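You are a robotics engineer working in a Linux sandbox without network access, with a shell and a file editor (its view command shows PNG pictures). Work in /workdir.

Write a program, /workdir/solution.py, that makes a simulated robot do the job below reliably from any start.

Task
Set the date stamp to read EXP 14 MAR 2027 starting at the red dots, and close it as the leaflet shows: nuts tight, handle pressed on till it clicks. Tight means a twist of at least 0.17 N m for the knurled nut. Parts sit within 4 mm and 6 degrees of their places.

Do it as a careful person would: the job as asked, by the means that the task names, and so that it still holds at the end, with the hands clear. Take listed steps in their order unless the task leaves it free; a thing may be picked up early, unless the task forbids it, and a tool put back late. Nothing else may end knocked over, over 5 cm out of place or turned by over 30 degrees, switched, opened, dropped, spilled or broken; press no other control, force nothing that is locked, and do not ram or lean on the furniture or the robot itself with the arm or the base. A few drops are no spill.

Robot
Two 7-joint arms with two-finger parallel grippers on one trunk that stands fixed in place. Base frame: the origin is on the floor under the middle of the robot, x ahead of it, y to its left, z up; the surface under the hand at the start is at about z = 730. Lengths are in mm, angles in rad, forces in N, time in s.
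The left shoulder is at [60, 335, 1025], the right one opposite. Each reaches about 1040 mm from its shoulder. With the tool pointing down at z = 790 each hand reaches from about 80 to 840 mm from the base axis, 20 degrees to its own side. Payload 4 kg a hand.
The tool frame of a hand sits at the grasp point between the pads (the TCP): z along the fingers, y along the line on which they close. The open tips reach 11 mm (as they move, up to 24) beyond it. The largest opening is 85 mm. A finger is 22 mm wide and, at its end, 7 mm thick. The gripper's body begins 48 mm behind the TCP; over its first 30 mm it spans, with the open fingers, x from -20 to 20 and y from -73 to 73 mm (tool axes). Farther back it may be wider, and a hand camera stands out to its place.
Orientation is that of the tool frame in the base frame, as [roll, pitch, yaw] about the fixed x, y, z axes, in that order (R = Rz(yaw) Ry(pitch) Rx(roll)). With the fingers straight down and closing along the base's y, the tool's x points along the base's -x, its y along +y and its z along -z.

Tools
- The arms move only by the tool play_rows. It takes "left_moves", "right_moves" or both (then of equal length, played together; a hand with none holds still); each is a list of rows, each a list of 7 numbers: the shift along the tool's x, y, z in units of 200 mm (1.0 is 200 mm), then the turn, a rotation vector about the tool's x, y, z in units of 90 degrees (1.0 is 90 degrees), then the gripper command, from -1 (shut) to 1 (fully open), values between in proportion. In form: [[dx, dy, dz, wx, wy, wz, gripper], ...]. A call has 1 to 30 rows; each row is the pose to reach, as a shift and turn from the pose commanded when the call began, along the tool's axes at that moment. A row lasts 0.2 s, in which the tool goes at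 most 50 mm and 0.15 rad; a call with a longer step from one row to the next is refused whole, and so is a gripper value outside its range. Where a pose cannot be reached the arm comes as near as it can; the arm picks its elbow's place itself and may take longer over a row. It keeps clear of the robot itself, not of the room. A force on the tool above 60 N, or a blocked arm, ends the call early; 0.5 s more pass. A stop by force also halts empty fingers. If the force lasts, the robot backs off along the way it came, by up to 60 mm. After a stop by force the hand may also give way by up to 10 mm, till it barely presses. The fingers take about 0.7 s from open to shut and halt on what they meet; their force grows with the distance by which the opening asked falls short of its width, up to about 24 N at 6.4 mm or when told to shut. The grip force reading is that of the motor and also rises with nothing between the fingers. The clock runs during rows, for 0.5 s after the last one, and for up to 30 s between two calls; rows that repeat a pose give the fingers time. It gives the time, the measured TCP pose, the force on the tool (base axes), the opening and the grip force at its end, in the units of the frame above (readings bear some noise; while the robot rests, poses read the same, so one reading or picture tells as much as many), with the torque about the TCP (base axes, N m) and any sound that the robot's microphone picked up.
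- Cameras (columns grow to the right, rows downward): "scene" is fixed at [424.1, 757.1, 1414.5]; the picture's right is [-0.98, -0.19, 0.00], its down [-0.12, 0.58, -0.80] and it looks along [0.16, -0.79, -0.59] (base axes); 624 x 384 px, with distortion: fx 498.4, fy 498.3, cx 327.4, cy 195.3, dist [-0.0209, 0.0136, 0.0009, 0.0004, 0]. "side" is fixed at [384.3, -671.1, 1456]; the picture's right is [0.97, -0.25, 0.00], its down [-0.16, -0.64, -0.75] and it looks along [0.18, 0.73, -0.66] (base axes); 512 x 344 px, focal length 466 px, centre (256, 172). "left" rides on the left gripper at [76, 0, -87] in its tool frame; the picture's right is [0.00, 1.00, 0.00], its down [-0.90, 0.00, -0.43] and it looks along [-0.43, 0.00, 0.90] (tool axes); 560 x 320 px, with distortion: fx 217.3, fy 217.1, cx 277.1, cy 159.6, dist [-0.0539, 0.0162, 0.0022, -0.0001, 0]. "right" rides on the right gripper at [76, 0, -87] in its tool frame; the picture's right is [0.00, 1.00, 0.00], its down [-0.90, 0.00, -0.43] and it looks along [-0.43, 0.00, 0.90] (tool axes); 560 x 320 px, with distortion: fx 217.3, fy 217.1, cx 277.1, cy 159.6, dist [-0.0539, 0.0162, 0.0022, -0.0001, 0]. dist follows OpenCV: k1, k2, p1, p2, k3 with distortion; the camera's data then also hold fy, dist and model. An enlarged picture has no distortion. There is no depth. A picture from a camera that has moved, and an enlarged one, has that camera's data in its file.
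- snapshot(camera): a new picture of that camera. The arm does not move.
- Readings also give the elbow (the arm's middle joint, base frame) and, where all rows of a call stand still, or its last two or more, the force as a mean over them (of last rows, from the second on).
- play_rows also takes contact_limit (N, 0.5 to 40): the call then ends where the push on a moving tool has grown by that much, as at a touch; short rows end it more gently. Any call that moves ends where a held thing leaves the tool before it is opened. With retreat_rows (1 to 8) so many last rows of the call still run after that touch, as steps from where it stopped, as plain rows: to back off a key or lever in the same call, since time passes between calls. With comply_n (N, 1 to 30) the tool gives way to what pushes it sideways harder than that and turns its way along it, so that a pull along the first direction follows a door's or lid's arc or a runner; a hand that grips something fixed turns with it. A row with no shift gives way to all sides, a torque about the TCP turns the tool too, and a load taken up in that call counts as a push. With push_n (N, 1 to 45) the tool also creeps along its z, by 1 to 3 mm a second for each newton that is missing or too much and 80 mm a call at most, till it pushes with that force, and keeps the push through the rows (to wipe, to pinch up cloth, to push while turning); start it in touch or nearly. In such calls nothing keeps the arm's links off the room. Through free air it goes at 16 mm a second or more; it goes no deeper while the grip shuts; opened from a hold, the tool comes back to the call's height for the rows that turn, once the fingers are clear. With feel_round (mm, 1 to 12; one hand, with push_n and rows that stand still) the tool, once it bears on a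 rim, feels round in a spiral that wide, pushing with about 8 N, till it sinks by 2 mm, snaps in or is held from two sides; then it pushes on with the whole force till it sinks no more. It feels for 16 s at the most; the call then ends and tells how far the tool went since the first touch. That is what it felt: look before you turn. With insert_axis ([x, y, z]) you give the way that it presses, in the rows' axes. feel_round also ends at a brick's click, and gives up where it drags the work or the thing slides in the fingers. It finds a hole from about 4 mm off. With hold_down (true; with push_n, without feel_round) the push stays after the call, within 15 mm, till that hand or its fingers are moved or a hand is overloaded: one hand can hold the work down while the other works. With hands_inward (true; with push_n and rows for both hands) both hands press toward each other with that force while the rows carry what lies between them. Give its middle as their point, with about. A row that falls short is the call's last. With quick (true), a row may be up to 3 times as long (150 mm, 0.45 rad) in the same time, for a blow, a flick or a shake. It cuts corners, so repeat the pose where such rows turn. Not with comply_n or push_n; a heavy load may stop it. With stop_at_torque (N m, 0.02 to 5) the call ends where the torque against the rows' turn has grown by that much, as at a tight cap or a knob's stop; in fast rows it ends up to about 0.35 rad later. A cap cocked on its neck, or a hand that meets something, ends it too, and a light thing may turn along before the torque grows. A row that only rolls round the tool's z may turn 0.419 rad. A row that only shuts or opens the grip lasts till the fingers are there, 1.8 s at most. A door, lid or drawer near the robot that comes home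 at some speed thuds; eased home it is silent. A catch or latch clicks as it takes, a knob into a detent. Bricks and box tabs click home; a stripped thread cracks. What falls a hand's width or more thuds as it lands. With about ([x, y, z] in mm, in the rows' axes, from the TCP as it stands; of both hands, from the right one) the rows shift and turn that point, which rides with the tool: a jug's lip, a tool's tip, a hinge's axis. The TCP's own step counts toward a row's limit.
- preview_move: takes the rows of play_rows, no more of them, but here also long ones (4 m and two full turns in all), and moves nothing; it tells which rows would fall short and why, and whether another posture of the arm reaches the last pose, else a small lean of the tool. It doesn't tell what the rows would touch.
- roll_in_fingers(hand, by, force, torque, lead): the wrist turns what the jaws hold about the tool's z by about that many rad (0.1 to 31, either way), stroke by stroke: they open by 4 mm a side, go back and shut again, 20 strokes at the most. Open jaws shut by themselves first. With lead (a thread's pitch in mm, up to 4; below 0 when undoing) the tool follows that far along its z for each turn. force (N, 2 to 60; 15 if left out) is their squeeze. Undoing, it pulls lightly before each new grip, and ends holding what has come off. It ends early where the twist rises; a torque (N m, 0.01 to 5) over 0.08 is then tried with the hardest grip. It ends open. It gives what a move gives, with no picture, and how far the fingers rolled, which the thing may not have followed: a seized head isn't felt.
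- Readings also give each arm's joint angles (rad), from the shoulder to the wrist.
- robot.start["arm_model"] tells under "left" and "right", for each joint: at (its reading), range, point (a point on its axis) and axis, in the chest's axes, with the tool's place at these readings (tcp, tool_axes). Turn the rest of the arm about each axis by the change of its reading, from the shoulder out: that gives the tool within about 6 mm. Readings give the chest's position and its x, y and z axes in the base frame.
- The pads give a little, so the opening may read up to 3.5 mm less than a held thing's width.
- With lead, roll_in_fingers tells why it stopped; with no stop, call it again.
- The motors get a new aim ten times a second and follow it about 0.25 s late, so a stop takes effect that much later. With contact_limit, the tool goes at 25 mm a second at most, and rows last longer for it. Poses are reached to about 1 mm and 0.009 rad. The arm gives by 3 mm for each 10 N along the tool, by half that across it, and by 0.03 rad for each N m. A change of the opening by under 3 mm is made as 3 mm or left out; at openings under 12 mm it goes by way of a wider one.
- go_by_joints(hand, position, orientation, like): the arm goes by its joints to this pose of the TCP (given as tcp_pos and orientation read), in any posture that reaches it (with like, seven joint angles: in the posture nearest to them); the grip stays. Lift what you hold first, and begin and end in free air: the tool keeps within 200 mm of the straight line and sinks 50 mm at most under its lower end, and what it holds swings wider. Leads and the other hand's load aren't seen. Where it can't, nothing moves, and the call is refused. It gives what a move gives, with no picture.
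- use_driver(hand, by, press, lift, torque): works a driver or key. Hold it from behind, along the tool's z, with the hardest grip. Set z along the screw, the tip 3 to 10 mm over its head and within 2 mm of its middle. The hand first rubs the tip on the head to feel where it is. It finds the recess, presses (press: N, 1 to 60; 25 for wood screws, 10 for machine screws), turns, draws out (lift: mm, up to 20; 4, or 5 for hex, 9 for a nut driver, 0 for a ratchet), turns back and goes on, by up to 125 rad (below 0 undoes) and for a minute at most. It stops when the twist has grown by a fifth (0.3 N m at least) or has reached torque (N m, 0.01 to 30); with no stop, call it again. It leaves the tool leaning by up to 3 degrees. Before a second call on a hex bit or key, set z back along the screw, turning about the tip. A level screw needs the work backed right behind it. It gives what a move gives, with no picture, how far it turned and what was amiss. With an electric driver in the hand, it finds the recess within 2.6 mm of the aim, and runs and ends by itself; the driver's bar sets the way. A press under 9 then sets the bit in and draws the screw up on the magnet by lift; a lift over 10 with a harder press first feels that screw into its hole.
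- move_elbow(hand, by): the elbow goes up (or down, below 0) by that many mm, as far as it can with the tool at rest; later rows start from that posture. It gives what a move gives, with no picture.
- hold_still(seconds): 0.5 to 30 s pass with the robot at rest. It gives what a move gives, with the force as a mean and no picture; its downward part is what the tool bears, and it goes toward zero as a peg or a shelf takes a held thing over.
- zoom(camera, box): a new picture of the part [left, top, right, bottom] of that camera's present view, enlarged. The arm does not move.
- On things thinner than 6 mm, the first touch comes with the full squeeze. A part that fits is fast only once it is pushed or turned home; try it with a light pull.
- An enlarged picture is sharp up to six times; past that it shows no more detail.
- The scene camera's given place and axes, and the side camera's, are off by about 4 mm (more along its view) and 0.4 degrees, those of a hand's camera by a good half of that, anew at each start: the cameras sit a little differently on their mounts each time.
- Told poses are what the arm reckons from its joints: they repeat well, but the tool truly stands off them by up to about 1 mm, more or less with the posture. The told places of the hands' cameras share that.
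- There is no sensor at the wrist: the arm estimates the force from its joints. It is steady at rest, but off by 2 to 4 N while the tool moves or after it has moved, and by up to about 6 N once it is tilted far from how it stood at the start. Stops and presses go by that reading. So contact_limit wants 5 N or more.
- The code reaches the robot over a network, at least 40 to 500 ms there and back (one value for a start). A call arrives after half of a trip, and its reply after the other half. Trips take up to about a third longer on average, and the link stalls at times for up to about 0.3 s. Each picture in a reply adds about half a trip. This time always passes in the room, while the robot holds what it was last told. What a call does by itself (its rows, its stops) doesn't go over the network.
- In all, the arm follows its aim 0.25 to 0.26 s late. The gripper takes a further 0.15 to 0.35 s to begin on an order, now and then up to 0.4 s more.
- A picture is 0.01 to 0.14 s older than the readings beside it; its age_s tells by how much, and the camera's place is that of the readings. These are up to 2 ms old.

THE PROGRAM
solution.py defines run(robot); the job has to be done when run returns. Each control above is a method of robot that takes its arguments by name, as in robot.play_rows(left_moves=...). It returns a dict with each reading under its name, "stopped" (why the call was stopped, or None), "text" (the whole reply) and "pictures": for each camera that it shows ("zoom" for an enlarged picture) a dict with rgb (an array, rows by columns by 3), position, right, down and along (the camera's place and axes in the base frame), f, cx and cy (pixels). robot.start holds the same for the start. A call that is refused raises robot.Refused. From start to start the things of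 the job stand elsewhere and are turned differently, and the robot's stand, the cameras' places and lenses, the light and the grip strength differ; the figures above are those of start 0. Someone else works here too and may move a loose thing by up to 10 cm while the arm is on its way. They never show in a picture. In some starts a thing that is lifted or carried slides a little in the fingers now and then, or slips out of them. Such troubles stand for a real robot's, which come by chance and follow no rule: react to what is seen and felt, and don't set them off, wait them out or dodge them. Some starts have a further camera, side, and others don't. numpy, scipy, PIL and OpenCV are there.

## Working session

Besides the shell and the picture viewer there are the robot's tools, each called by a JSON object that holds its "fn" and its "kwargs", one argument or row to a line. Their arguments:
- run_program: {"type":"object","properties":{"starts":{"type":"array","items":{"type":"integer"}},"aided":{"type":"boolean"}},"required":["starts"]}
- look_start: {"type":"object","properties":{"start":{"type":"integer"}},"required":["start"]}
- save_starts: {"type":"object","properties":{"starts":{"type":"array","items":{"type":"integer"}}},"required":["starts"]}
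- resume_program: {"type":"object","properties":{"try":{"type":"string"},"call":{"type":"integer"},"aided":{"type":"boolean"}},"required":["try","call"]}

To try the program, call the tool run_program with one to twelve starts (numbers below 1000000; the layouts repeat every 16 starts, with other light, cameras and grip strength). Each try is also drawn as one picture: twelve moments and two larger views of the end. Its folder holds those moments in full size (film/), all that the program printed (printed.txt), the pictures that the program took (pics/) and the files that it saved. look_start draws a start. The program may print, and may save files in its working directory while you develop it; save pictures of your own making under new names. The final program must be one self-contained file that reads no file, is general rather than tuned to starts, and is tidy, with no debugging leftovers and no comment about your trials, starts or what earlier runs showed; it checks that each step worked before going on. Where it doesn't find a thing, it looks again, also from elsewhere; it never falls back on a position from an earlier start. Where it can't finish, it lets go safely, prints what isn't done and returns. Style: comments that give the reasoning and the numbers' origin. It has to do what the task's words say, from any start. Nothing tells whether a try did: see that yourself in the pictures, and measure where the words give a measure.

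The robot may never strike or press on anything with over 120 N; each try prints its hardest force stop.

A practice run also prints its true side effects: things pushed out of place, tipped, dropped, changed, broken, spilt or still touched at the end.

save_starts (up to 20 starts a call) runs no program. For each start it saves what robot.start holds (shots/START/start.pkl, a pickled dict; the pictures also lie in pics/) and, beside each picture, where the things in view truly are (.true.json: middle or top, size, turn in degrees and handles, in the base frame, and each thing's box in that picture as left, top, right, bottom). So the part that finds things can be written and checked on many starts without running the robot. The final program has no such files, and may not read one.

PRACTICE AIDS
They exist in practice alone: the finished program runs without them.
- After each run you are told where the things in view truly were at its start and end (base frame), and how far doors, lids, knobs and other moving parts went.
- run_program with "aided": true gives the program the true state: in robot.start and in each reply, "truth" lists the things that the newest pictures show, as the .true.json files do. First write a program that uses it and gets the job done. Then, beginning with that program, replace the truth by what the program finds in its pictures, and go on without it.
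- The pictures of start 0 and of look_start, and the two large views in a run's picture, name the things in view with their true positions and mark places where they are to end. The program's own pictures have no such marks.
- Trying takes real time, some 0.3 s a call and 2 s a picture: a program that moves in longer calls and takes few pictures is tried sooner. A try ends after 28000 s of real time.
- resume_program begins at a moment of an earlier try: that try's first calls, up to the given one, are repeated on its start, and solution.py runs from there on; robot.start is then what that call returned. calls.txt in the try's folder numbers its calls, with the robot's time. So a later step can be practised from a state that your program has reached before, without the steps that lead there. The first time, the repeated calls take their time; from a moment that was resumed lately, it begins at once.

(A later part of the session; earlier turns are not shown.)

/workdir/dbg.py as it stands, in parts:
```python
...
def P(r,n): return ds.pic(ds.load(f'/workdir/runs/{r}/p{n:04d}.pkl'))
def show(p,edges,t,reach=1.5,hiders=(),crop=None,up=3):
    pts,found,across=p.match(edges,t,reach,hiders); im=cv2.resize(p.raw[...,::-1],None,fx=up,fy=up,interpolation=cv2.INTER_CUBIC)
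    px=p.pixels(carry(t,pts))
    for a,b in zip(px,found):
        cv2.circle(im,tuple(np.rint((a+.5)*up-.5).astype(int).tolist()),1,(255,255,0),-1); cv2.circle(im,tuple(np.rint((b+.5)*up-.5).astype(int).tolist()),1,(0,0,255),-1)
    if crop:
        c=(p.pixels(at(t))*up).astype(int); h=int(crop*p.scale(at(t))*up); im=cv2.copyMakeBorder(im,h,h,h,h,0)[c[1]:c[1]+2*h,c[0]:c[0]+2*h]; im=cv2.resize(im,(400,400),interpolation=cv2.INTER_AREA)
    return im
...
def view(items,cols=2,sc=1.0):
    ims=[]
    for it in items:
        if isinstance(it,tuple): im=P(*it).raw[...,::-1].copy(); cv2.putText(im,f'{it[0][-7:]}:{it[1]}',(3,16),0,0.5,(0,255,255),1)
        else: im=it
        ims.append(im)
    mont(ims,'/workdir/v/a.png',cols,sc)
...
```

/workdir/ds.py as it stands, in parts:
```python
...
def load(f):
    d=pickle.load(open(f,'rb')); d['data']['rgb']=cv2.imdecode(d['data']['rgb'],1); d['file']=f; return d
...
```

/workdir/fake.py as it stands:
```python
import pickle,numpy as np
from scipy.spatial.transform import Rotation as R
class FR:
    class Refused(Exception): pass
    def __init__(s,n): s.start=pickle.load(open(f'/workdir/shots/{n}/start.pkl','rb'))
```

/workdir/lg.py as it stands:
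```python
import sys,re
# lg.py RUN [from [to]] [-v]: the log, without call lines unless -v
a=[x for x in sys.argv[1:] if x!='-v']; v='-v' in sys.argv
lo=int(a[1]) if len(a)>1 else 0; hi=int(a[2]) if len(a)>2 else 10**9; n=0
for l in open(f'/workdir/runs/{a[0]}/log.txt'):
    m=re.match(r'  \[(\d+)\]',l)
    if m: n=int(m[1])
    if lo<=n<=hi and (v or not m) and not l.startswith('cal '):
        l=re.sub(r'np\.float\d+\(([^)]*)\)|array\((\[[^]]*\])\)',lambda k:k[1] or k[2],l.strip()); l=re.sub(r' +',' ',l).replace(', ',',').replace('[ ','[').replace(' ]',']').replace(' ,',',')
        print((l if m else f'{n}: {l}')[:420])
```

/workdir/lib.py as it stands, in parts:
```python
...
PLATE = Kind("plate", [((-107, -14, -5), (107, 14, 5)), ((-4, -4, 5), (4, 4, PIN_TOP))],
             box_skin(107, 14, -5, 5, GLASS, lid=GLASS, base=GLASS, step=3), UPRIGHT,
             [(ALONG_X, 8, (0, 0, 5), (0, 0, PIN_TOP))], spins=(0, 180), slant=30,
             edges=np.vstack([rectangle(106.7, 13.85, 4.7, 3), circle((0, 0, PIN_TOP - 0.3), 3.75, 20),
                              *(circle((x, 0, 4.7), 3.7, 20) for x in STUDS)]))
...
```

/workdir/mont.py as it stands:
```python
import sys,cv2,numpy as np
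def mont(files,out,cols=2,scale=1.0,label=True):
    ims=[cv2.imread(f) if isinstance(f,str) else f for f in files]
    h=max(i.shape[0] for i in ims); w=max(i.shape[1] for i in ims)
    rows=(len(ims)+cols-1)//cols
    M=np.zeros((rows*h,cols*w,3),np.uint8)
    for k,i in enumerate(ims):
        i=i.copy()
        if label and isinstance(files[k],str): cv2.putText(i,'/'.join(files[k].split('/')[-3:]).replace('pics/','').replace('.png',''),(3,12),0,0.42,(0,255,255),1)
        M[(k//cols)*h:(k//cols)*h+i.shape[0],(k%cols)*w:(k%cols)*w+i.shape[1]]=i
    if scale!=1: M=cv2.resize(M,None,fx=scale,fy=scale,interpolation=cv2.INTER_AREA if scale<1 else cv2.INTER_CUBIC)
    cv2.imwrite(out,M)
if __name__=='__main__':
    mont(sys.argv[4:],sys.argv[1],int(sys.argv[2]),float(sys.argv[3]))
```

```bash
cd /workdir && for r in 52 56; do python3 lg.py 025_start$r | sed -n '/done 3/,/done 4/p' | grep -v -E "stock|seen" | cut -c1-130; echo; done; python3 lg.py 025_start57 | sed -n '/done 13/,$p' | grep -v -E "stock" | cut -c1-130; python3 lg.py 025_start57 -v | grep -B3 "not between" | cut -c1-120 | head -4;  python3 lg.py 025_start53 | grep -B5 "has slid" | cut -c1-130
```

```text
164: == done 3 at call 164
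166: pick MAR right [448.5 -126.7 758.7] [448.5 -126.7 787.7] [-3. 0.] 38.0 [-0. 0. 29.] 1.0
177: held ([-2.68,0.12,0.],[0.,0.,0.],0.87)
178: local [0. -0.46 0.] 0.65
183: seat [-0.12 0.69 4.09] [3.5 0. 0.]
186: seat [-0.02 0.59 4.19] [3.5 0.5 0.]
189: seat [0.38 -0.41 3.89] [3.5 -0.5 0.]
192: seat [-0.02 0.08 3.99] [6 0 0]
195: seat [-0.02 -0.32 3.99] [6 1 0]
198: seat [0.58 0.48 3.99] [6 -1 0]
201: seat [-0.02 -0.12 3.89] [6. 1.6 0.]
204: seat [0.38 0.38 3.79] [6. -1.6 0.]
205: MISSED the MAR does not go into its place
206: put [454.6 -115.4 758.7] [-180. 0.]
208: held ([0.32,0.31,0.],[0.,0.,0.],0.9)
214: pick MAR right [456.8 -115.6 758.7] [456.8 -115.6 787.7] [-180. 0.] 38.0 [-0. 0. 29.] 1.0
224: held ([-0.17,-0.25,0.],[0.,0.,0.],0.97)
225: local [-0. -1.55 0.] 0.57
230: seat [0.45 0.41 0.3] [3.5 0. 0.]
231: slid [-1.05 0.21 0.2]
234: check ([-0.17,0.24,0.],0.99)
234: == done 4 at call 234

200: == done 3 at call 200
202: pick MAR left [791.6 159.8 759.3] [787.1 159.2 787.9] [7. 10.] 44.0 [0. 4.6 28.6] 1.0
211: put [554.6 -66.4 759.3] [-180. 10.]
214: held ([-0.51,0.64,-0.],[0.,0.,0.],0.98)
219: pick MAR right [555.1 -67.5 759.3] [555.1 -67.5 788.3] [90. 0.] 38.0 [-0. 0. 29.] 1.0
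230: held ([-2.56,0.29,0.],[0.,0.,0.],0.94)
231: local [-0.44 -0. 0.] 0.7
236: seat [-0.44 -0.13 3.71] [3.5 0. 0.]
239: seat [-0.64 0.77 3.71] [3.5 0.5 0.]
242: seat [-0.14 0.67 3.61] [3.5 -0.5 0.]
245: seat [-0.04 0.07 3.51] [6 0 0]
248: seat [-0.64 -0.33 3.41] [6 1 0]
251: seat [0.86 1.06 3.51] [6 -1 0]
254: seat [-0.24 -0.03 3.61] [6. 1.6 0.]
257: seat [-0.94 1.27 3.41] [6. -1.6 0.]
258: MISSED the MAR does not go into its place
259: put [554.6 -66.4 759.3] [90. 0.]
261: held ([-0.62,0.13,-0.],[0.,0.,0.],0.92)
267: pick MAR right [553.4 -68.6 759.3] [553.4 -68.6 788.3] [90. 0.] 38.0 [-0. 0. 29.] 1.0
278: held ([0.34,0.01,0.],[0.,0.,0.],0.98)
279: local [-0.47 -0. 0.] 0.65
284: seat [-0.08 0.02 0.6] [3.5 0. 0.]
285: slid [-0.98 -0.27 0.6]
288: check ([-0.56,-0.27,0.],0.99)
288: == done 4 at call 288

453: == done 13 at call 453
455: pick handle right [778.7 -139. 759.] [755.3 -124. 779.7] [147. 6.] 52.0 [-23.5 0. -25.5] 1.0
459: seen ([-1.58,-0.52,0.],0.06,0.73)
462: seen ([-0.69,0.76,0.],-0.3,0.65)
465: MISSED the handle is not between the pads as it should be
476: pick handle right [790.8 -126.5 759.] [766.3 -113.3 779.7] [152. 6.] 52.0 [-23.5 0. -25.5] 1.0
478: seen ([-2.28,1.12,0.],0.53,0.75)
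481: seen ([-1.09,0.61,0.],-0.13,0.62)
484: MISSED the handle is not between the pads as it should be
501: views ([799.1,-116.1,757.3],84,0.81) ([799.1,-116.1,757.3],84,0.81) ([799.1,-116.1,757.3],84,0.81)
501: flat [798.9 -116.1 759.]
501: pick handle right [798.9 -116.1 759.] [768.5 -102.4 779.2] [156. 6.] 52.0 [-23.5 0. -31.] 0.89
503: seen ([-1.99,0.64,0.],0.2,0.74)
506: seen ([2.1,0.43,0.],1.38,0.59)
509: MISSED the handle is not between the pads as it should be
526: views ([805.6,-108.6,757.1],84,0.8) ([805.6,-108.6,757.2],84,0.8) ([805.6,-108.6,757.1],84,0.8)
526: flat [805.5 -108.8 759.]
526: pick handle right [805.5 -108.8 759.] [774.8 -97.6 778.7] [160. 18.] 52.0 [-23. 0. -30.4] 1.0
529: seen ([-2.65,1.04,0.],0.76,0.7)
532: seen ([2.55,-0.79,0.],-0.1,0.6)
536: put [554.8 -4.3 759.] [90. 18.]
540: held ([-1.32,0.59,0.],[0.,0.,0.],0.7)
545: pick handle right [554. -5.9 759.] [554.4 -35.6 778.8] [91. 29.] 52.0 [-16.5 0. 31.6] 1.0
547: seen ([-0.34,0.47,0.],0.58,0.86)
550: seen ([0.28,-1.2,0.],0.64,0.82)
554: put [534.7 195.7 777.8] [150. 55.]
558: held ([-0.86,0.59,0.],[0.,0.,0.],0.73)
563: pick handle right [536.9 194.4 777.8] [522.1 187.9 770.3] [24. 55.] 52.0 [16.1 0. -7.5] 0.89
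566: seen ([0.78,0.58,0.],2.86,0.68)
569: seen ([-0.63,0.07,0.],4.44,0.69)
576: held ([0.79,-0.91,0.],[0.,0.,0.],0.53)
577: local [0.74 -0.93 0.] 0.68
581: seat [-0.01 -0.64 1.4] [0. 0. 0.]
587: over left (0,0,95.5) 0
588: local [0.29 -0.66 0.] 0.91
591: pressed 15 -0.7
592: pressed 25 -1.5
593: == done 14 at call 593
[463] 1288.4 play_rows right p[752.8,-123.2,780.3] F[1.5,-0.8,1.1] T[0.14,0.24,0.11] w52.4 g0.0
[464] 1290.2 play_rows right p[755.1,-122.2,788.9] F[0.0,0.2,8.8] T[-0.29,0.29,-0.05] w0.0 g21.1
[465] 1292.4 play_rows right p[755.1,-121.9,788.8] F[2.3,-0.1,0.3] T[0.02,0.36,-0.08] w52.8 g0.1
465: MISSED the handle is not between the pads as it should be
321: stock nut[736,170,755]/90:0.71 plate[790,-26,748]/0:0.95
321: pick plate right [789.8 -26.2 748.3] [781.8 -26.2 783.4] [0. 20.] 24.0 [0. 8. 35.1] 0.9
324: seen ([0.01,0.13,0.],-0.2,0.74)
327: seen ([-0.01,-0.56,0.],0.04,0.65)
332: held None
332: MISSED the plate has slid in the fingers
```

```bash
cd /workdir && for r in 48 50 51 52 53 57 58 60 61; do echo -n "$r: "; python3 lg.py 025_start$r | sed -n '/done 12/,/done 13/p' | grep rolled | awk '{printf "%s/%s:%s>%s%s  ", $3,$4,$5,$6,substr($7 $8 $9 $10,1,9)}'; echo; done; grep -h "^rolled" runs/025*/log.txt | cut -d' ' -f6- | sed 's/[0-9.]\+/N/g' | sort | uniq -c; for r in 48 50 51 52 53 57 58 60 61; do echo -n "$r: "; python3 lg.py 025_start$r | sed -n '/done 13/,$p' | grep -E "held|seat|follow|pressed" | tail -9| cut -d' ' -f2- | sed 's/,\[0.,0.,0.\]//' | tr '\n' ' ' | cut -c1-330; echo; done
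```

```text
48: 94.0/0.2:6.161>5.98thetwista  94.0/0.2:0.035>5.99thetwista  -94.0/0.2:2.985>5.47thetwista  -94.0/0.2:0.035>5.48thetwista  94.0/0.45:0.017>5.99thetwista  94.0/0.45:0.017>5.99thetwista  -94.0/0.45:2.985>5.96thetwista  -94.0/0.45:0.035>5.96thetwista  
50: 94.0/0.2:7.069>6.12thetwista  94.0/0.2:0.035>6.13thetwista  -94.0/0.2:0.646>5.1thetwista  -94.0/0.2:0.035>5.11thetwista  94.0/0.45:0.017>6.13thetwista  94.0/0.45:0.908>6.28thetwista  -94.0/0.45:2.496>5.51thetwista  -94.0/0.45:0.035>5.51thetwista  
51: 94.0/0.2:6.126>5.97thetwista  94.0/0.2:0.035>5.98thetwista  -94.0/0.2:3.019>5.48thetwista  -94.0/0.2:0.035>5.49thetwista  94.0/0.45:3.63>6.56thetwista  94.0/0.45:4.224>7.23  -94.0/0.45:7.854>6.74  
52: 94.0/0.2:6.336>6.01thetwista  94.0/0.2:0.035>6.01thetwista  -94.0/0.2:3.508>5.56thetwista  -94.0/0.2:0.035>5.56thetwista  94.0/0.45:3.176>6.52thetwista  94.0/0.45:1.1>6.69thetwista  -94.0/0.45:5.411>6.42itturnsto  94.0/0.2:0.035>6.7thetwista  94.0/0.2:0.297>6.75thetwista  -94.0/0.2:0.035>6.43thetwista  -94.0/0.2:0.0>6.43thetwista  94.0/0.45:7.261>7.9thetwista  94.0/0.45:0.593>8.0  -94.0/0.45:3.613>7.01thetwista  -94.0/0.45:4.241>7.68  
53: 94.0/0.2:6.336>6.01thetwista  94.0/0.2:0.035>6.01thetwista  -94.0/0.2:2.985>5.47thetwista  -94.0/0.2:0.035>5.48thetwista  94.0/0.45:5.515>6.89thetwista  94.0/0.45:1.361>7.11thetwista  -94.0/0.45:3.194>5.99thetwista  -94.0/0.45:0.908>6.13thetwista  
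57: 94.0/0.2:6.161>5.98thetwista  94.0/0.2:0.035>5.99thetwista  -94.0/0.2:3.159>5.5thetwista  -94.0/0.2:0.035>5.51thetwista  94.0/0.45:0.628>6.09thetwista  94.0/0.45:0.873>6.22thetwista  -94.0/0.45:3.159>6.01thetwista  -94.0/0.45:2.95>6.48thetwista  -94.0/0.45:1.745>6.76  
58: 94.0/0.2:7.069>6.12thetwista  94.0/0.2:0.035>6.13thetwista  -94.0/0.2:1.257>5.2thetwista  -94.0/0.2:0.035>5.21thetwista  94.0/0.45:0.367>6.19thetwista  94.0/0.45:0.017>6.19thetwista  -94.0/0.45:3.194>5.71thetwista  -94.0/0.45:0.035>5.72thetwista  
60: 94.0/0.2:5.55>5.88thetwista  94.0/0.2:0.035>5.89thetwista  -94.0/0.2:3.334>5.53thetwista  -94.0/0.2:0.035>5.54thetwista  94.0/0.45:6.842>6.98thetwista  94.0/0.45:1.012>7.14  -94.0/0.45:4.782>6.3thetwista  -94.0/0.45:0.785>6.42thetwista  
61: 94.0/0.2:7.243>6.15thetwista  94.0/0.2:0.035>6.16thetwista  -94.0/0.2:1.85>5.29thetwista  -94.0/0.2:0.035>5.3thetwista  94.0/0.45:0.192>6.19thetwista  94.0/0.45:0.017>6.19thetwista  -94.0/0.45:3.019>5.78thetwista  -94.0/0.45:1.065>5.95thetwista  
     69 
      1 it turns too hard, or the strokes slip, at about N N m
     72 the twist at the wrist rose to the torque asked for
48: held ([4.91,0.02,0.],0.61) held ([1.77,1.11,-0.01],0.86) held ([-1.51,0.59,-0.],0.58) seat [-0.04 0.56 1.2] [0. 0. 0.] pressed 15 -0.4 

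50: held ([1.48,-0.51,-0.],0.86) held ([-0.43,-0.11,-0.],0.58) seat [-0.31 0.41 1.7] [0. 0. 0.] pressed 15 0.0 pressed 25 -0.8 

51: held ([1.24,0.11,-0.],0.84) held ([-1.52,-0.32,0.],0.61) seat [-0.27 -0.54 16.11] [0. 0. 0.] seat [0.13 -0.18 15.81] [-0.6 1. 0.] seat [0.42 -0.1 1.01] [0.6 -1. 0.] pressed 15 -1.0 

52: held ([-0.58,-0.37,0.],0.66) held ([6.55,0.2,0.],0.88) held ([-1.75,-0.26,0.],0.59) seat [0.56 -0.03 1.7] [0. 0. 0.] pressed 15 0.8 pressed 25 -0.3 

53: held ([4.61,-0.58,0.],0.87) held ([0.1,0.83,-0.],0.55) seat [-0.23 0.84 1.3] [0. 0. 0.] pressed 15 -0.6 pressed 25 -1.2 

57: held ([-1.32,0.59,0.],0.7) held ([-0.86,0.59,0.],0.73) held ([0.79,-0.91,0.],0.53) seat [-0.01 -0.64 1.4] [0. 0. 0.] pressed 15 -0.7 pressed 25 -1.5 

58: held ([-0.32,0.87,0.],0.56) seat [0.2 -0.15 16.1] [0. 0. 0.] seat [1.31 0.31 15.5] [-0.6 1. 0.] seat [0.4 0.59 16.4] [0.6 -1. 0.] seat [0.5 0.95 16.2] [-1.2 0. 0.] seat [0.79 -0.21 16.1] [-0.6 -1. 0.] seat [0.91 0.61 1.7] [0.6 1. 0.] pressed 15 -0.4 pressed 25 -1.6 

60: held None held ([-1.88,-0.22,0.],0.52) seat [0.36 0.38 1.] [0. 0. 0.] pressed 15 0.2 pressed 25 -1.0 

61: held ([1.21,-0.51,-0.],0.75) held ([1.44,-0.5,0.],0.56) seat [-0.15 -0.09 1.79] [0. 0. 0.] pressed 15 -1.0 
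```

```bash
cd /workdir && python3 lg.py 025_start53 328 375 | grep -v stock | cut -c1-120; python3 - <<'EOF'
from dbg import *
import pickle
ims=[]
for n in (332,):
    p=P('025_start53',n); d=pickle.load(open(f'/workdir/runs/025_start53/p{n:04d}.pkl','rb')); t=d['tool']@d['held'][1]
    ims.append(show(p,PLATE.edges,t,1.5,up=2))
view(ims,1,1)
EOF
```

```text
332: held None
332: MISSED the plate has slid in the fingers
332: put [594.7 94.4 748.3] [-45. 20.]
334: held ([-0.66,0.11,-0.],[0.,-0.,0.04],0.5)
340: pick plate right [593.6 93.9 748.3] [593.6 93.9 782.3] [-45. 0.] 24.0 [-0. -0. 34.] 1.0
342: seen ([0.46,-0.98,0.],-0.17,0.81)
345: seen ([-0.24,-0.43,0.],0.02,0.73)
350: held ([0.22,-0.95,0.],[-0.,0.,-0.13],0.69)
351: local [-0.44 0.26 0.] 0.81
356: seat [0.02 0.49 4.3] [0. 0. 0.]
357: follow 0.3
359: == done 10 at call 359
361: pick nut left [735.8 172.7 749.8] [735.8 172.7 770.8] [-9. 0.] 40.0 [-0. 0. 21.] 0.9
365: seen ([1.03,-0.15,0.],-0.0,0.88)
368: seen ([0.47,0.12,0.],-0.0,0.9)
374: held ([-0.96,0.69,-0.],[0.,0.,0.],0.97)
375: local [-0.31 -0.41 0.] 0.76
```

View /workdir/v/a.png

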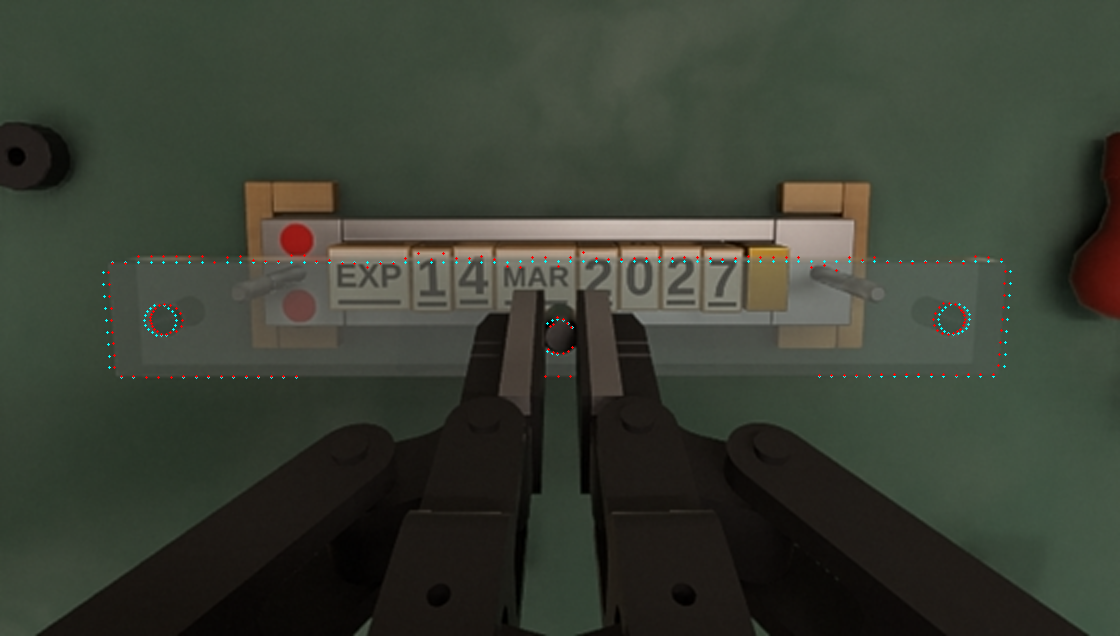

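```bash
cd /workdir && ls && wc -l src/*.py && cat src/00_head.py src/10_geometry.py src/20_parts.py
```

```text
__pycache__
all22.sh
base0.py
build.py
cal4.pkl
cal7.pkl
dbg.py
ds.py
e1.py
e2.py
e3.py
e4.py
e5.py
e6.py
ed.py
exp1.py
exp2.py
exp3.py
expc.py
exph.py
exph2.py
expr.py
expw.py
fake.py
g1.py
g2.py
g3.py
geo.py
labels.pkl
lg.py
lib.py
log.txt
mksheet.py
mont.py
old_grasps.py
pairs.pkl
pics
resume.txt
runs
shots
solution.py
src
src_020
start0
t1.py
t10.py
t11.py
t12.py
t13.py
t14.py
t15.py
t16.py
t17.py
t18.py
t19.py
t2.py
t20.py
t21.py
t22.py
t23.py
t24.py
t3.py
t4.py
t5.py
t6.py
t7.py
t8.py
t9.py
v
    10 src/00_head.py
   127 src/10_geometry.py
    64 src/15_labels.py
   186 src/20_parts.py
   253 src/30_arm.py
   140 src/40_picture.py
   117 src/45_fitting.py
   178 src/50_finding.py
    85 src/60_grasps.py
   184 src/70_bench.py
   297 src/80_handling.py
   295 src/90_job.py
  1936 total
"""Sets the date stamp to EXP 14 MAR 2027 and closes it as its leaflet shows."""
import re
from contextlib import suppress
from functools import cached_property, lru_cache, partial
from itertools import chain, islice, product

import cv2
import numpy as np
from scipy.optimize import least_squares
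from scipy.spatial.transform import Rotation

X, Y, Z = np.eye(3)
rad = np.radians


class Trouble(Exception):
    """A step did not work; the message says which."""


class Missed(Trouble):
    """A part is not where it should be, on the board, in the fingers or in the stamp. The step can be tried again."""


class Blocked(Missed):
    """There is no clear way to where the hand should go."""


# ---------------------------------------------------------------- poses (4 x 4 matrices, mm)

def turn(axis, angle):
    """The pose turned by angle about a unit axis through the origin."""
    x, y, z = axis
    k = np.array([[0, -z, y], [z, 0, -x], [-y, x, 0]])
    return pose(np.eye(3) + np.sin(angle) * k + (1 - np.cos(angle)) * k @ k)


def pose(axes=None, origin=(0, 0, 0)):
    t = np.eye(4)
    if axes is not None:
        t[:3, :3] = axes
    t[:3, 3] = origin
    return t


def shift(x=0, y=0, z=0):
    return pose(None, (x, y, z))


def nudge(six):
    """The pose of a shift and a rotation vector."""
    return pose(cv2.Rodrigues(np.array(six[3:], float))[0], six[:3])


def six(t):
    return np.r_[t[:3, 3], Rotation.from_matrix(t[:3, :3]).as_rotvec()]


def inv(t):
    return pose(t[:3, :3].T, -t[:3, :3].T @ t[:3, 3])


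def carry(t, points):
    return np.asarray(points, float) @ t[:3, :3].T + t[:3, 3]


def at(t):
    return t[:3, 3]


def heading(t):
    return np.arctan2(t[1, 0], t[0, 0])


def lean(t):
    """Angle between a pose's z and the vertical."""
    return np.arccos(np.clip(t[2, 2], -1, 1))


def raised(t, by):
    return shift(z=by) @ t


def level(t, z=None):
    """The upright pose nearest to t, at height z if given."""
    return shift(t[0, 3], t[1, 3], t[2, 3] if z is None else z) @ turn(Z, heading(t))


def gap(a, b):
    return np.linalg.norm(at(a) - at(b))


def wrap(angle):
    return (angle + np.pi) % (2 * np.pi) - np.pi


def unit(v):
    return v / np.linalg.norm(v, axis=-1, keepdims=True)


def aimed(yaw, tilt):
    """Tool axes from degrees. Yaw 0, tilt 0: fingers down, closing along y, camera towards -x.
    Tilt turns about the closing line; above 0 it lifts the camera over the fingertips."""
    return turn(Z, rad(yaw)) @ turn(Y, np.pi + rad(tilt))


def shell(low, high, step):
    """Points on the faces of a box, at most step apart."""
    ticks = [np.linspace(a, b, int(np.ceil((b - a) / step)) + 1) for a, b in zip(low, high)]
    points = np.stack(np.meshgrid(*ticks), -1).reshape(-1, 3)
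    return points[(np.isclose(points, low) | np.isclose(points, high)).any(1)]


class Box:
    """An obstacle: the corners low and high in the axes of a pose, grown by a margin."""

    def __init__(self, t, low, high, margin=0.0):
        self.pose = t @ shift(*np.add(low, high) / 2)
        self.half = np.subtract(high, low) / 2 + margin

    def distance(self, points):
        out = np.abs((points - at(self.pose)) @ self.pose[:3, :3]) - self.half
        return np.linalg.norm(np.maximum(out, 0), axis=-1) + np.minimum(out.max(-1), 0)


def clearance(some_balls, boxes):
    """Least distance between balls (rows of x, y, z, radius) and boxes."""
    return min((box.distance(some_balls[:, :3]) - some_balls[:, 3]).min() for box in boxes)


def balls(points, radius):
    return np.c_[points, np.full(len(points), float(radius))]


def moved(t, some_balls):
    return np.c_[carry(t, some_balls[:, :3]), some_balls[:, 3]]




# ---------------------------------------------------------------- shapes
# Edges are rows of place and direction. A skin is rows of place, outward normal times area, and colour.

MAT, WOOD, BRASS, RED, DARK, GREY, GLASS = range(7)


def straight(a, b, count):
    a, b = np.array(a, float), np.array(b, float)
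    return np.c_[a + np.outer(np.arange(count) + 0.5, b - a) / count, np.tile(unit(b - a), (count, 1))]


def circle(middle, radius, count):
    angle = np.arange(count) * 2 * np.pi / count
    out = np.c_[np.cos(angle), np.sin(angle), 0 * angle]
    return np.c_[middle + radius * out, np.cross(Z, out)]


def rectangle(x, y, z, step):
    corners = np.array([(-x, -y, z), (x, -y, z), (x, y, z), (-x, y, z)])
    return np.vstack([straight(a + unit(b - a), b - unit(b - a), int(np.linalg.norm(b - a) / step))
                      for a, b in zip(corners, np.roll(corners, -1, 0))])


def cells(low, high, step):
    """The middles of the cells that a box, a face or a line is cut into."""
    counts = np.maximum(1, np.rint(np.subtract(high, low) / step)).astype(int)
    ticks = [a + (b - a) * (np.arange(n) + 0.5) / n for a, b, n in zip(low, high, counts)]
    return np.stack(np.meshgrid(*ticks), -1).reshape(-1, 3)


def face(low, high, normal, colour, step=2.0):
    points, size = cells(low, high, step), np.subtract(high, low)
    return np.c_[points, np.tile([*normal * size[size > 0].prod() / len(points), colour], (len(points), 1))]


def box_skin(x, y, bottom, top, colour, lid=None, base=None, step=2.0):
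    ends = [(z, way, shade) for z, way, shade in ((top, Z, lid), (bottom, -Z, base)) if shade is not None]
    return np.vstack([*(face((s * x, -y, bottom), (s * x, y, top), s * X, colour, step) for s in (-1, 1)),
                      *(face((-x, s * y, bottom), (x, s * y, top), s * Y, colour, step) for s in (-1, 1)),
                      *(face((-x, -y, z), (x, y, z), way, shade, step) for z, way, shade in ends)])


def round_skin(outline, colour, step=2.0):
    """The skin of a turned part, from its (radius, height) outline, bottom to top."""
    rings = []
    for (r0, z0), (r1, z1) in zip(outline, outline[1:]):
        middles = straight((r0, 0, z0), (r1, 0, z1), max(1, round(np.hypot(r1 - r0, z1 - z0) / step)))
        for radius, _, z in middles[:, :3]:
            out = circle(0, 1, max(4, round(2 * np.pi * radius / step)))[:, :3]
            normal = (out * (z1 - z0) - Z * (r1 - r0)) * 2 * np.pi * radius / (len(out) * len(middles))
            rings.append(np.c_[radius * out + z * Z, normal, np.full(len(out), colour)])
    return np.vstack(rings)


# ---------------------------------------------------------------- the stamp's parts
# All sizes are measured in calibrated pictures. The frame's axes: origin in the middle of its top,
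# x from the red dots to the far end, y towards the leaflet (up, as the text reads), z up.

BOARD, TABLE = -18.0, -30.0           # heights of the green board and of the table
BOARD_SIZE = ((-305, -200), (305, 350))
LEAFLET_FOOT = 146.0
WALL = 510.0                          # behind the table
SEARCHED = ((-375, -250), (375, 300))  # loose things lie on the board or just beside it
SLOT_END = 77.8
TYPE_TOP = 16.5                       # of seated blocks and the wedge; the plate lies on it
STUDS, STUD_TOP = (-94.0, 94.0), 41.5
FRAME_EDGES = np.vstack([
    rectangle(106.45, 19.12, 0, 4), rectangle(78.2, 12.14, 0, 4),
    *(straight((-76, y, -12), (76, y, -12), 24) for y in (-8.56, 8.56)),       # the ledges in the slot
    *(circle((-94.1, y, 0), 5.95, 20) for y in (-12, 12)),                     # the red dots
    *(circle((x, 0, STUD_TOP), 1.96, 12) for x in STUDS)])
FRAME_SKIN = np.vstack([
    *(face((-98, y - 4, 0), (-90, y + 4, 0), 8 * Z, RED) for y in (-12, 12)),    # the small dots count eightfold
    *(face((-78, y - 3, 0), (106, y + 3, 0), Z, GREY, 4) for y in (-15.5, 15.5)),
    face((79, -12, 0), (106, 12, 0), Z, GREY, 4),
    *(face((-70, y - 3, BOARD), (70, y + 3, BOARD), Z, MAT, 6) for y in (-40, 40))])


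class Kind:
    """A kind of loose part. Its axes have their origin in its middle, z up as it is fitted.
    solids: the corners of boxes round it. tilts: the ways it can lie. spins: the turns about z that
    leave it the same. sides: where the pads can take it, as the turn that brings y onto the closing
    line, the width between the pads and the corners of the face or line that they touch. It is fitted
    by the first of them, with the tool leaning by slant degrees at most."""

    def __init__(self, name, solids, skin, tilts, sides, spins=(0,), slant=20, edges=None, label=None):
        self.name, self.solids, self.skin, self.sides, self.slant = name, solids, skin, sides, slant
        self.edges, self.label, self.half = edges, label, np.abs(skin[:, :3]).max(0)
        self.spins, self.round = np.array([turn(Z, rad(angle)) for angle in spins]), len(spins) > 2
        self.rests = [self.resting(turn(axis, rad(angle))) for axis, angle in tilts]
        self.upright = self.resting(np.eye(4))
        self.balls = balls(np.vstack([shell(*solid, 8) for solid in solids]), 1)
        if label is not None:
            rows, columns = np.indices(label.shape).reshape(2, -1)
            cell = np.c_[columns + 0.5 - self.half[0], self.half[1] - 0.5 - rows] * LABEL_CELL
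            self.label_points = np.insert(cell, 2, self.half[2], axis=1)

    def resting(self, t):
        """The pose t, raised so that the part just touches the height 0."""
        return raised(t, -carry(t, self.skin[:, :3])[:, 2].min())

    def matt(self, t):
        """The skin that shows its own colour at the pose t: brass mirrors the mat in all faces but the top."""
        return self.skin[(self.skin[:, 6] != BRASS) | (unit(self.skin[:, 3:6]) @ t[2, :3] > 0.5)]

    def settled(self, t):
        """The way of lying that is nearest to the pose t."""
        return max(self.rests + [self.upright], key=lambda rest: rest[2, :3] @ t[2, :3])


def block(name, width, tilts, label=None):
    """A wooden block on a red rubber foot."""
    x = width / 2
    skin = np.vstack([box_skin(x, 11, -11.5, 16.5, WOOD, lid=GREY), box_skin(x - 1, 7.5, -16.5, -11.5, RED, base=RED)])
    return Kind(name, [((-x, -11, -16.5), (x, 11, 16.5))], skin, tilts, label=label,
                sides=[(ALONG_Y, 22, (-x, 0, -11.5), (x, 0, 16.5)), (ALONG_X, width, (-11, 0, -11.5), (11, 0, 16.5)),
                       (ALONG_Z, 33, (1 - x, 0, -7.5), (x - 1, 0, 7.5))])


UPRIGHT, ON_A_SIDE, ON_ITS_HEAD = [(Y, 0)], [(Y, 90), (X, 90)], [(Y, 180)]
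ALONG_X, ALONG_Y, ALONG_Z = turn(Z, np.pi / 2), np.eye(4), turn(X, np.pi / 2)
ANY_TURN = range(0, 360, 15)
BLOCKS = {name: block(name, label.shape[1], UPRIGHT, label) for name, label in LABELS.items()}
# a block whose label does not face up is known by its width alone till it is stood up
TIPPED = [block("tipped block", width, ON_A_SIDE + ON_ITS_HEAD) for width in (14, 28)]
WEDGE = Kind("wedge", [((-7, -11, -14), (7, 11, 14))],
             np.vstack([box_skin(7, 11, -8, 14, BRASS, lid=BRASS), box_skin(5, 11, -14, -8, BRASS, base=BRASS)]),
             UPRIGHT + ON_A_SIDE, [(ALONG_Y, 22, (-7, 0, -14), (7, 0, 14)), (ALONG_X, 14, (-11, 0, -8), (11, 0, 14))],
             spins=(0, 180), edges=rectangle(6.7, 10.72, 14, 1))
NUT = Kind("nut", [((-12, -12, -6.5), (12, 12, 6.5))], round_skin([(4, -6.5), (12, -6.5), (12, 6.5), (4, 6.5)], DARK),
           UPRIGHT + [(Y, 90)], [(ALONG_Y, 24, (0, 0, -6.5), (0, 0, 6.5))], spins=ANY_TURN, slant=4,
           edges=np.vstack([circle((0, 0, 6.5), 11.6, 48), circle((0, 0, 6.5), 3.7, 32)]))
HANDLE = Kind("handle", [((-12, -12, -34.5), (12, 12, 4)), ((-18, -18, 4), (18, 18, 34.5))],
              round_skin([(5, -34.5), (12, -34.5), (12, -16.5), (10.8, -16.5), (9, -7.5), (10.8, 1.5), (17, 11.5),
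                          (18, 21.5), (14, 30), (6.5, 34), (0, 34.5)], RED, 2.5),
              UPRIGHT + [(Y, 84)],
              # It is fitted by its straight foot, since the knob pivots between the pads at each touch.
              # End to end is the only hold on a handle that lies crosswise far out.
              [(ALONG_Y, 24, (0, 0, -34.5), (0, 0, -16.5)), (ALONG_Y, 36, (0, 0, 14), (0, 0, 26)),
               *((closing, 69, (-5, 0, -5), (5, 0, 5)) for closing in (ALONG_Z, inv(ALONG_Z)))],
              spins=ANY_TURN, slant=55)
PIN_TOP = 21.0                        # in the plate's axes
# The pin is the only hold on the plate that lets the hand lean towards the robot.
PLATE = Kind("plate", [((-107, -14, -5), (107, 14, 5)), ((-4, -4, 5), (4, 4, PIN_TOP))],
             box_skin(107, 14, -5, 5, GLASS, lid=GLASS, base=GLASS, step=3), UPRIGHT,
             [(ALONG_X, 8, (0, 0, 5), (0, 0, PIN_TOP))], spins=(0, 180), slant=30,
             edges=np.vstack([rectangle(106.7, 13.85, 4.7, 3), circle((0, 0, PIN_TOP - 0.3), 3.75, 20),
                              *(circle((x, 0, 4.7), 3.7, 20) for x in STUDS)]))


class Thing:
    """A part where it was last seen, and how well it matched the pictures."""

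    def __init__(self, kind, t, match=1.0):
        self.kind, self.pose, self.match = kind, t, match

    def boxes(self, margin=0.0):
        return [Box(self.pose, *solid, margin) for solid in self.kind.solids]


def stamp_frame(frame, margin=0.0):
    """The frame, its studs and the two ends of its cradle."""
    return [Box(frame, (-107, -19.5, BOARD), (107, 19.5, 0), margin),
            *(Box(frame, (x - 3, -3, 0), (x + 3, 3, STUD_TOP), margin) for x in STUDS),
            *(Box(frame, (x - 17, -32, BOARD), (x + 17, 32, -8), margin) for x in (-101, 101))]


def leaflet(frame, margin=0.0):
    """Its stand is on the board behind the frame; it leans back by 30 degrees."""
    return Box(frame @ shift(0, LEAFLET_FOOT, BOARD) @ turn(X, rad(-30)), (-212, 0, 0), (212, 40, 308), margin)


def on_board(frame, points, margin=0.0):
    place = carry(inv(frame), points)[..., :2]
    return ((BOARD_SIZE[0] < place - margin) & (place + margin < BOARD_SIZE[1])).all(-1)


def on_frame(frame, point, margin=0.0):
    return (np.abs(carry(inv(frame), point)[:2]) - margin < (107, 19.5)).all()


def floor(frame, point):
    """The height of what a thing at this point stands on."""
    return frame[2, 3] + (BOARD if on_board(frame, point) else TABLE)
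```

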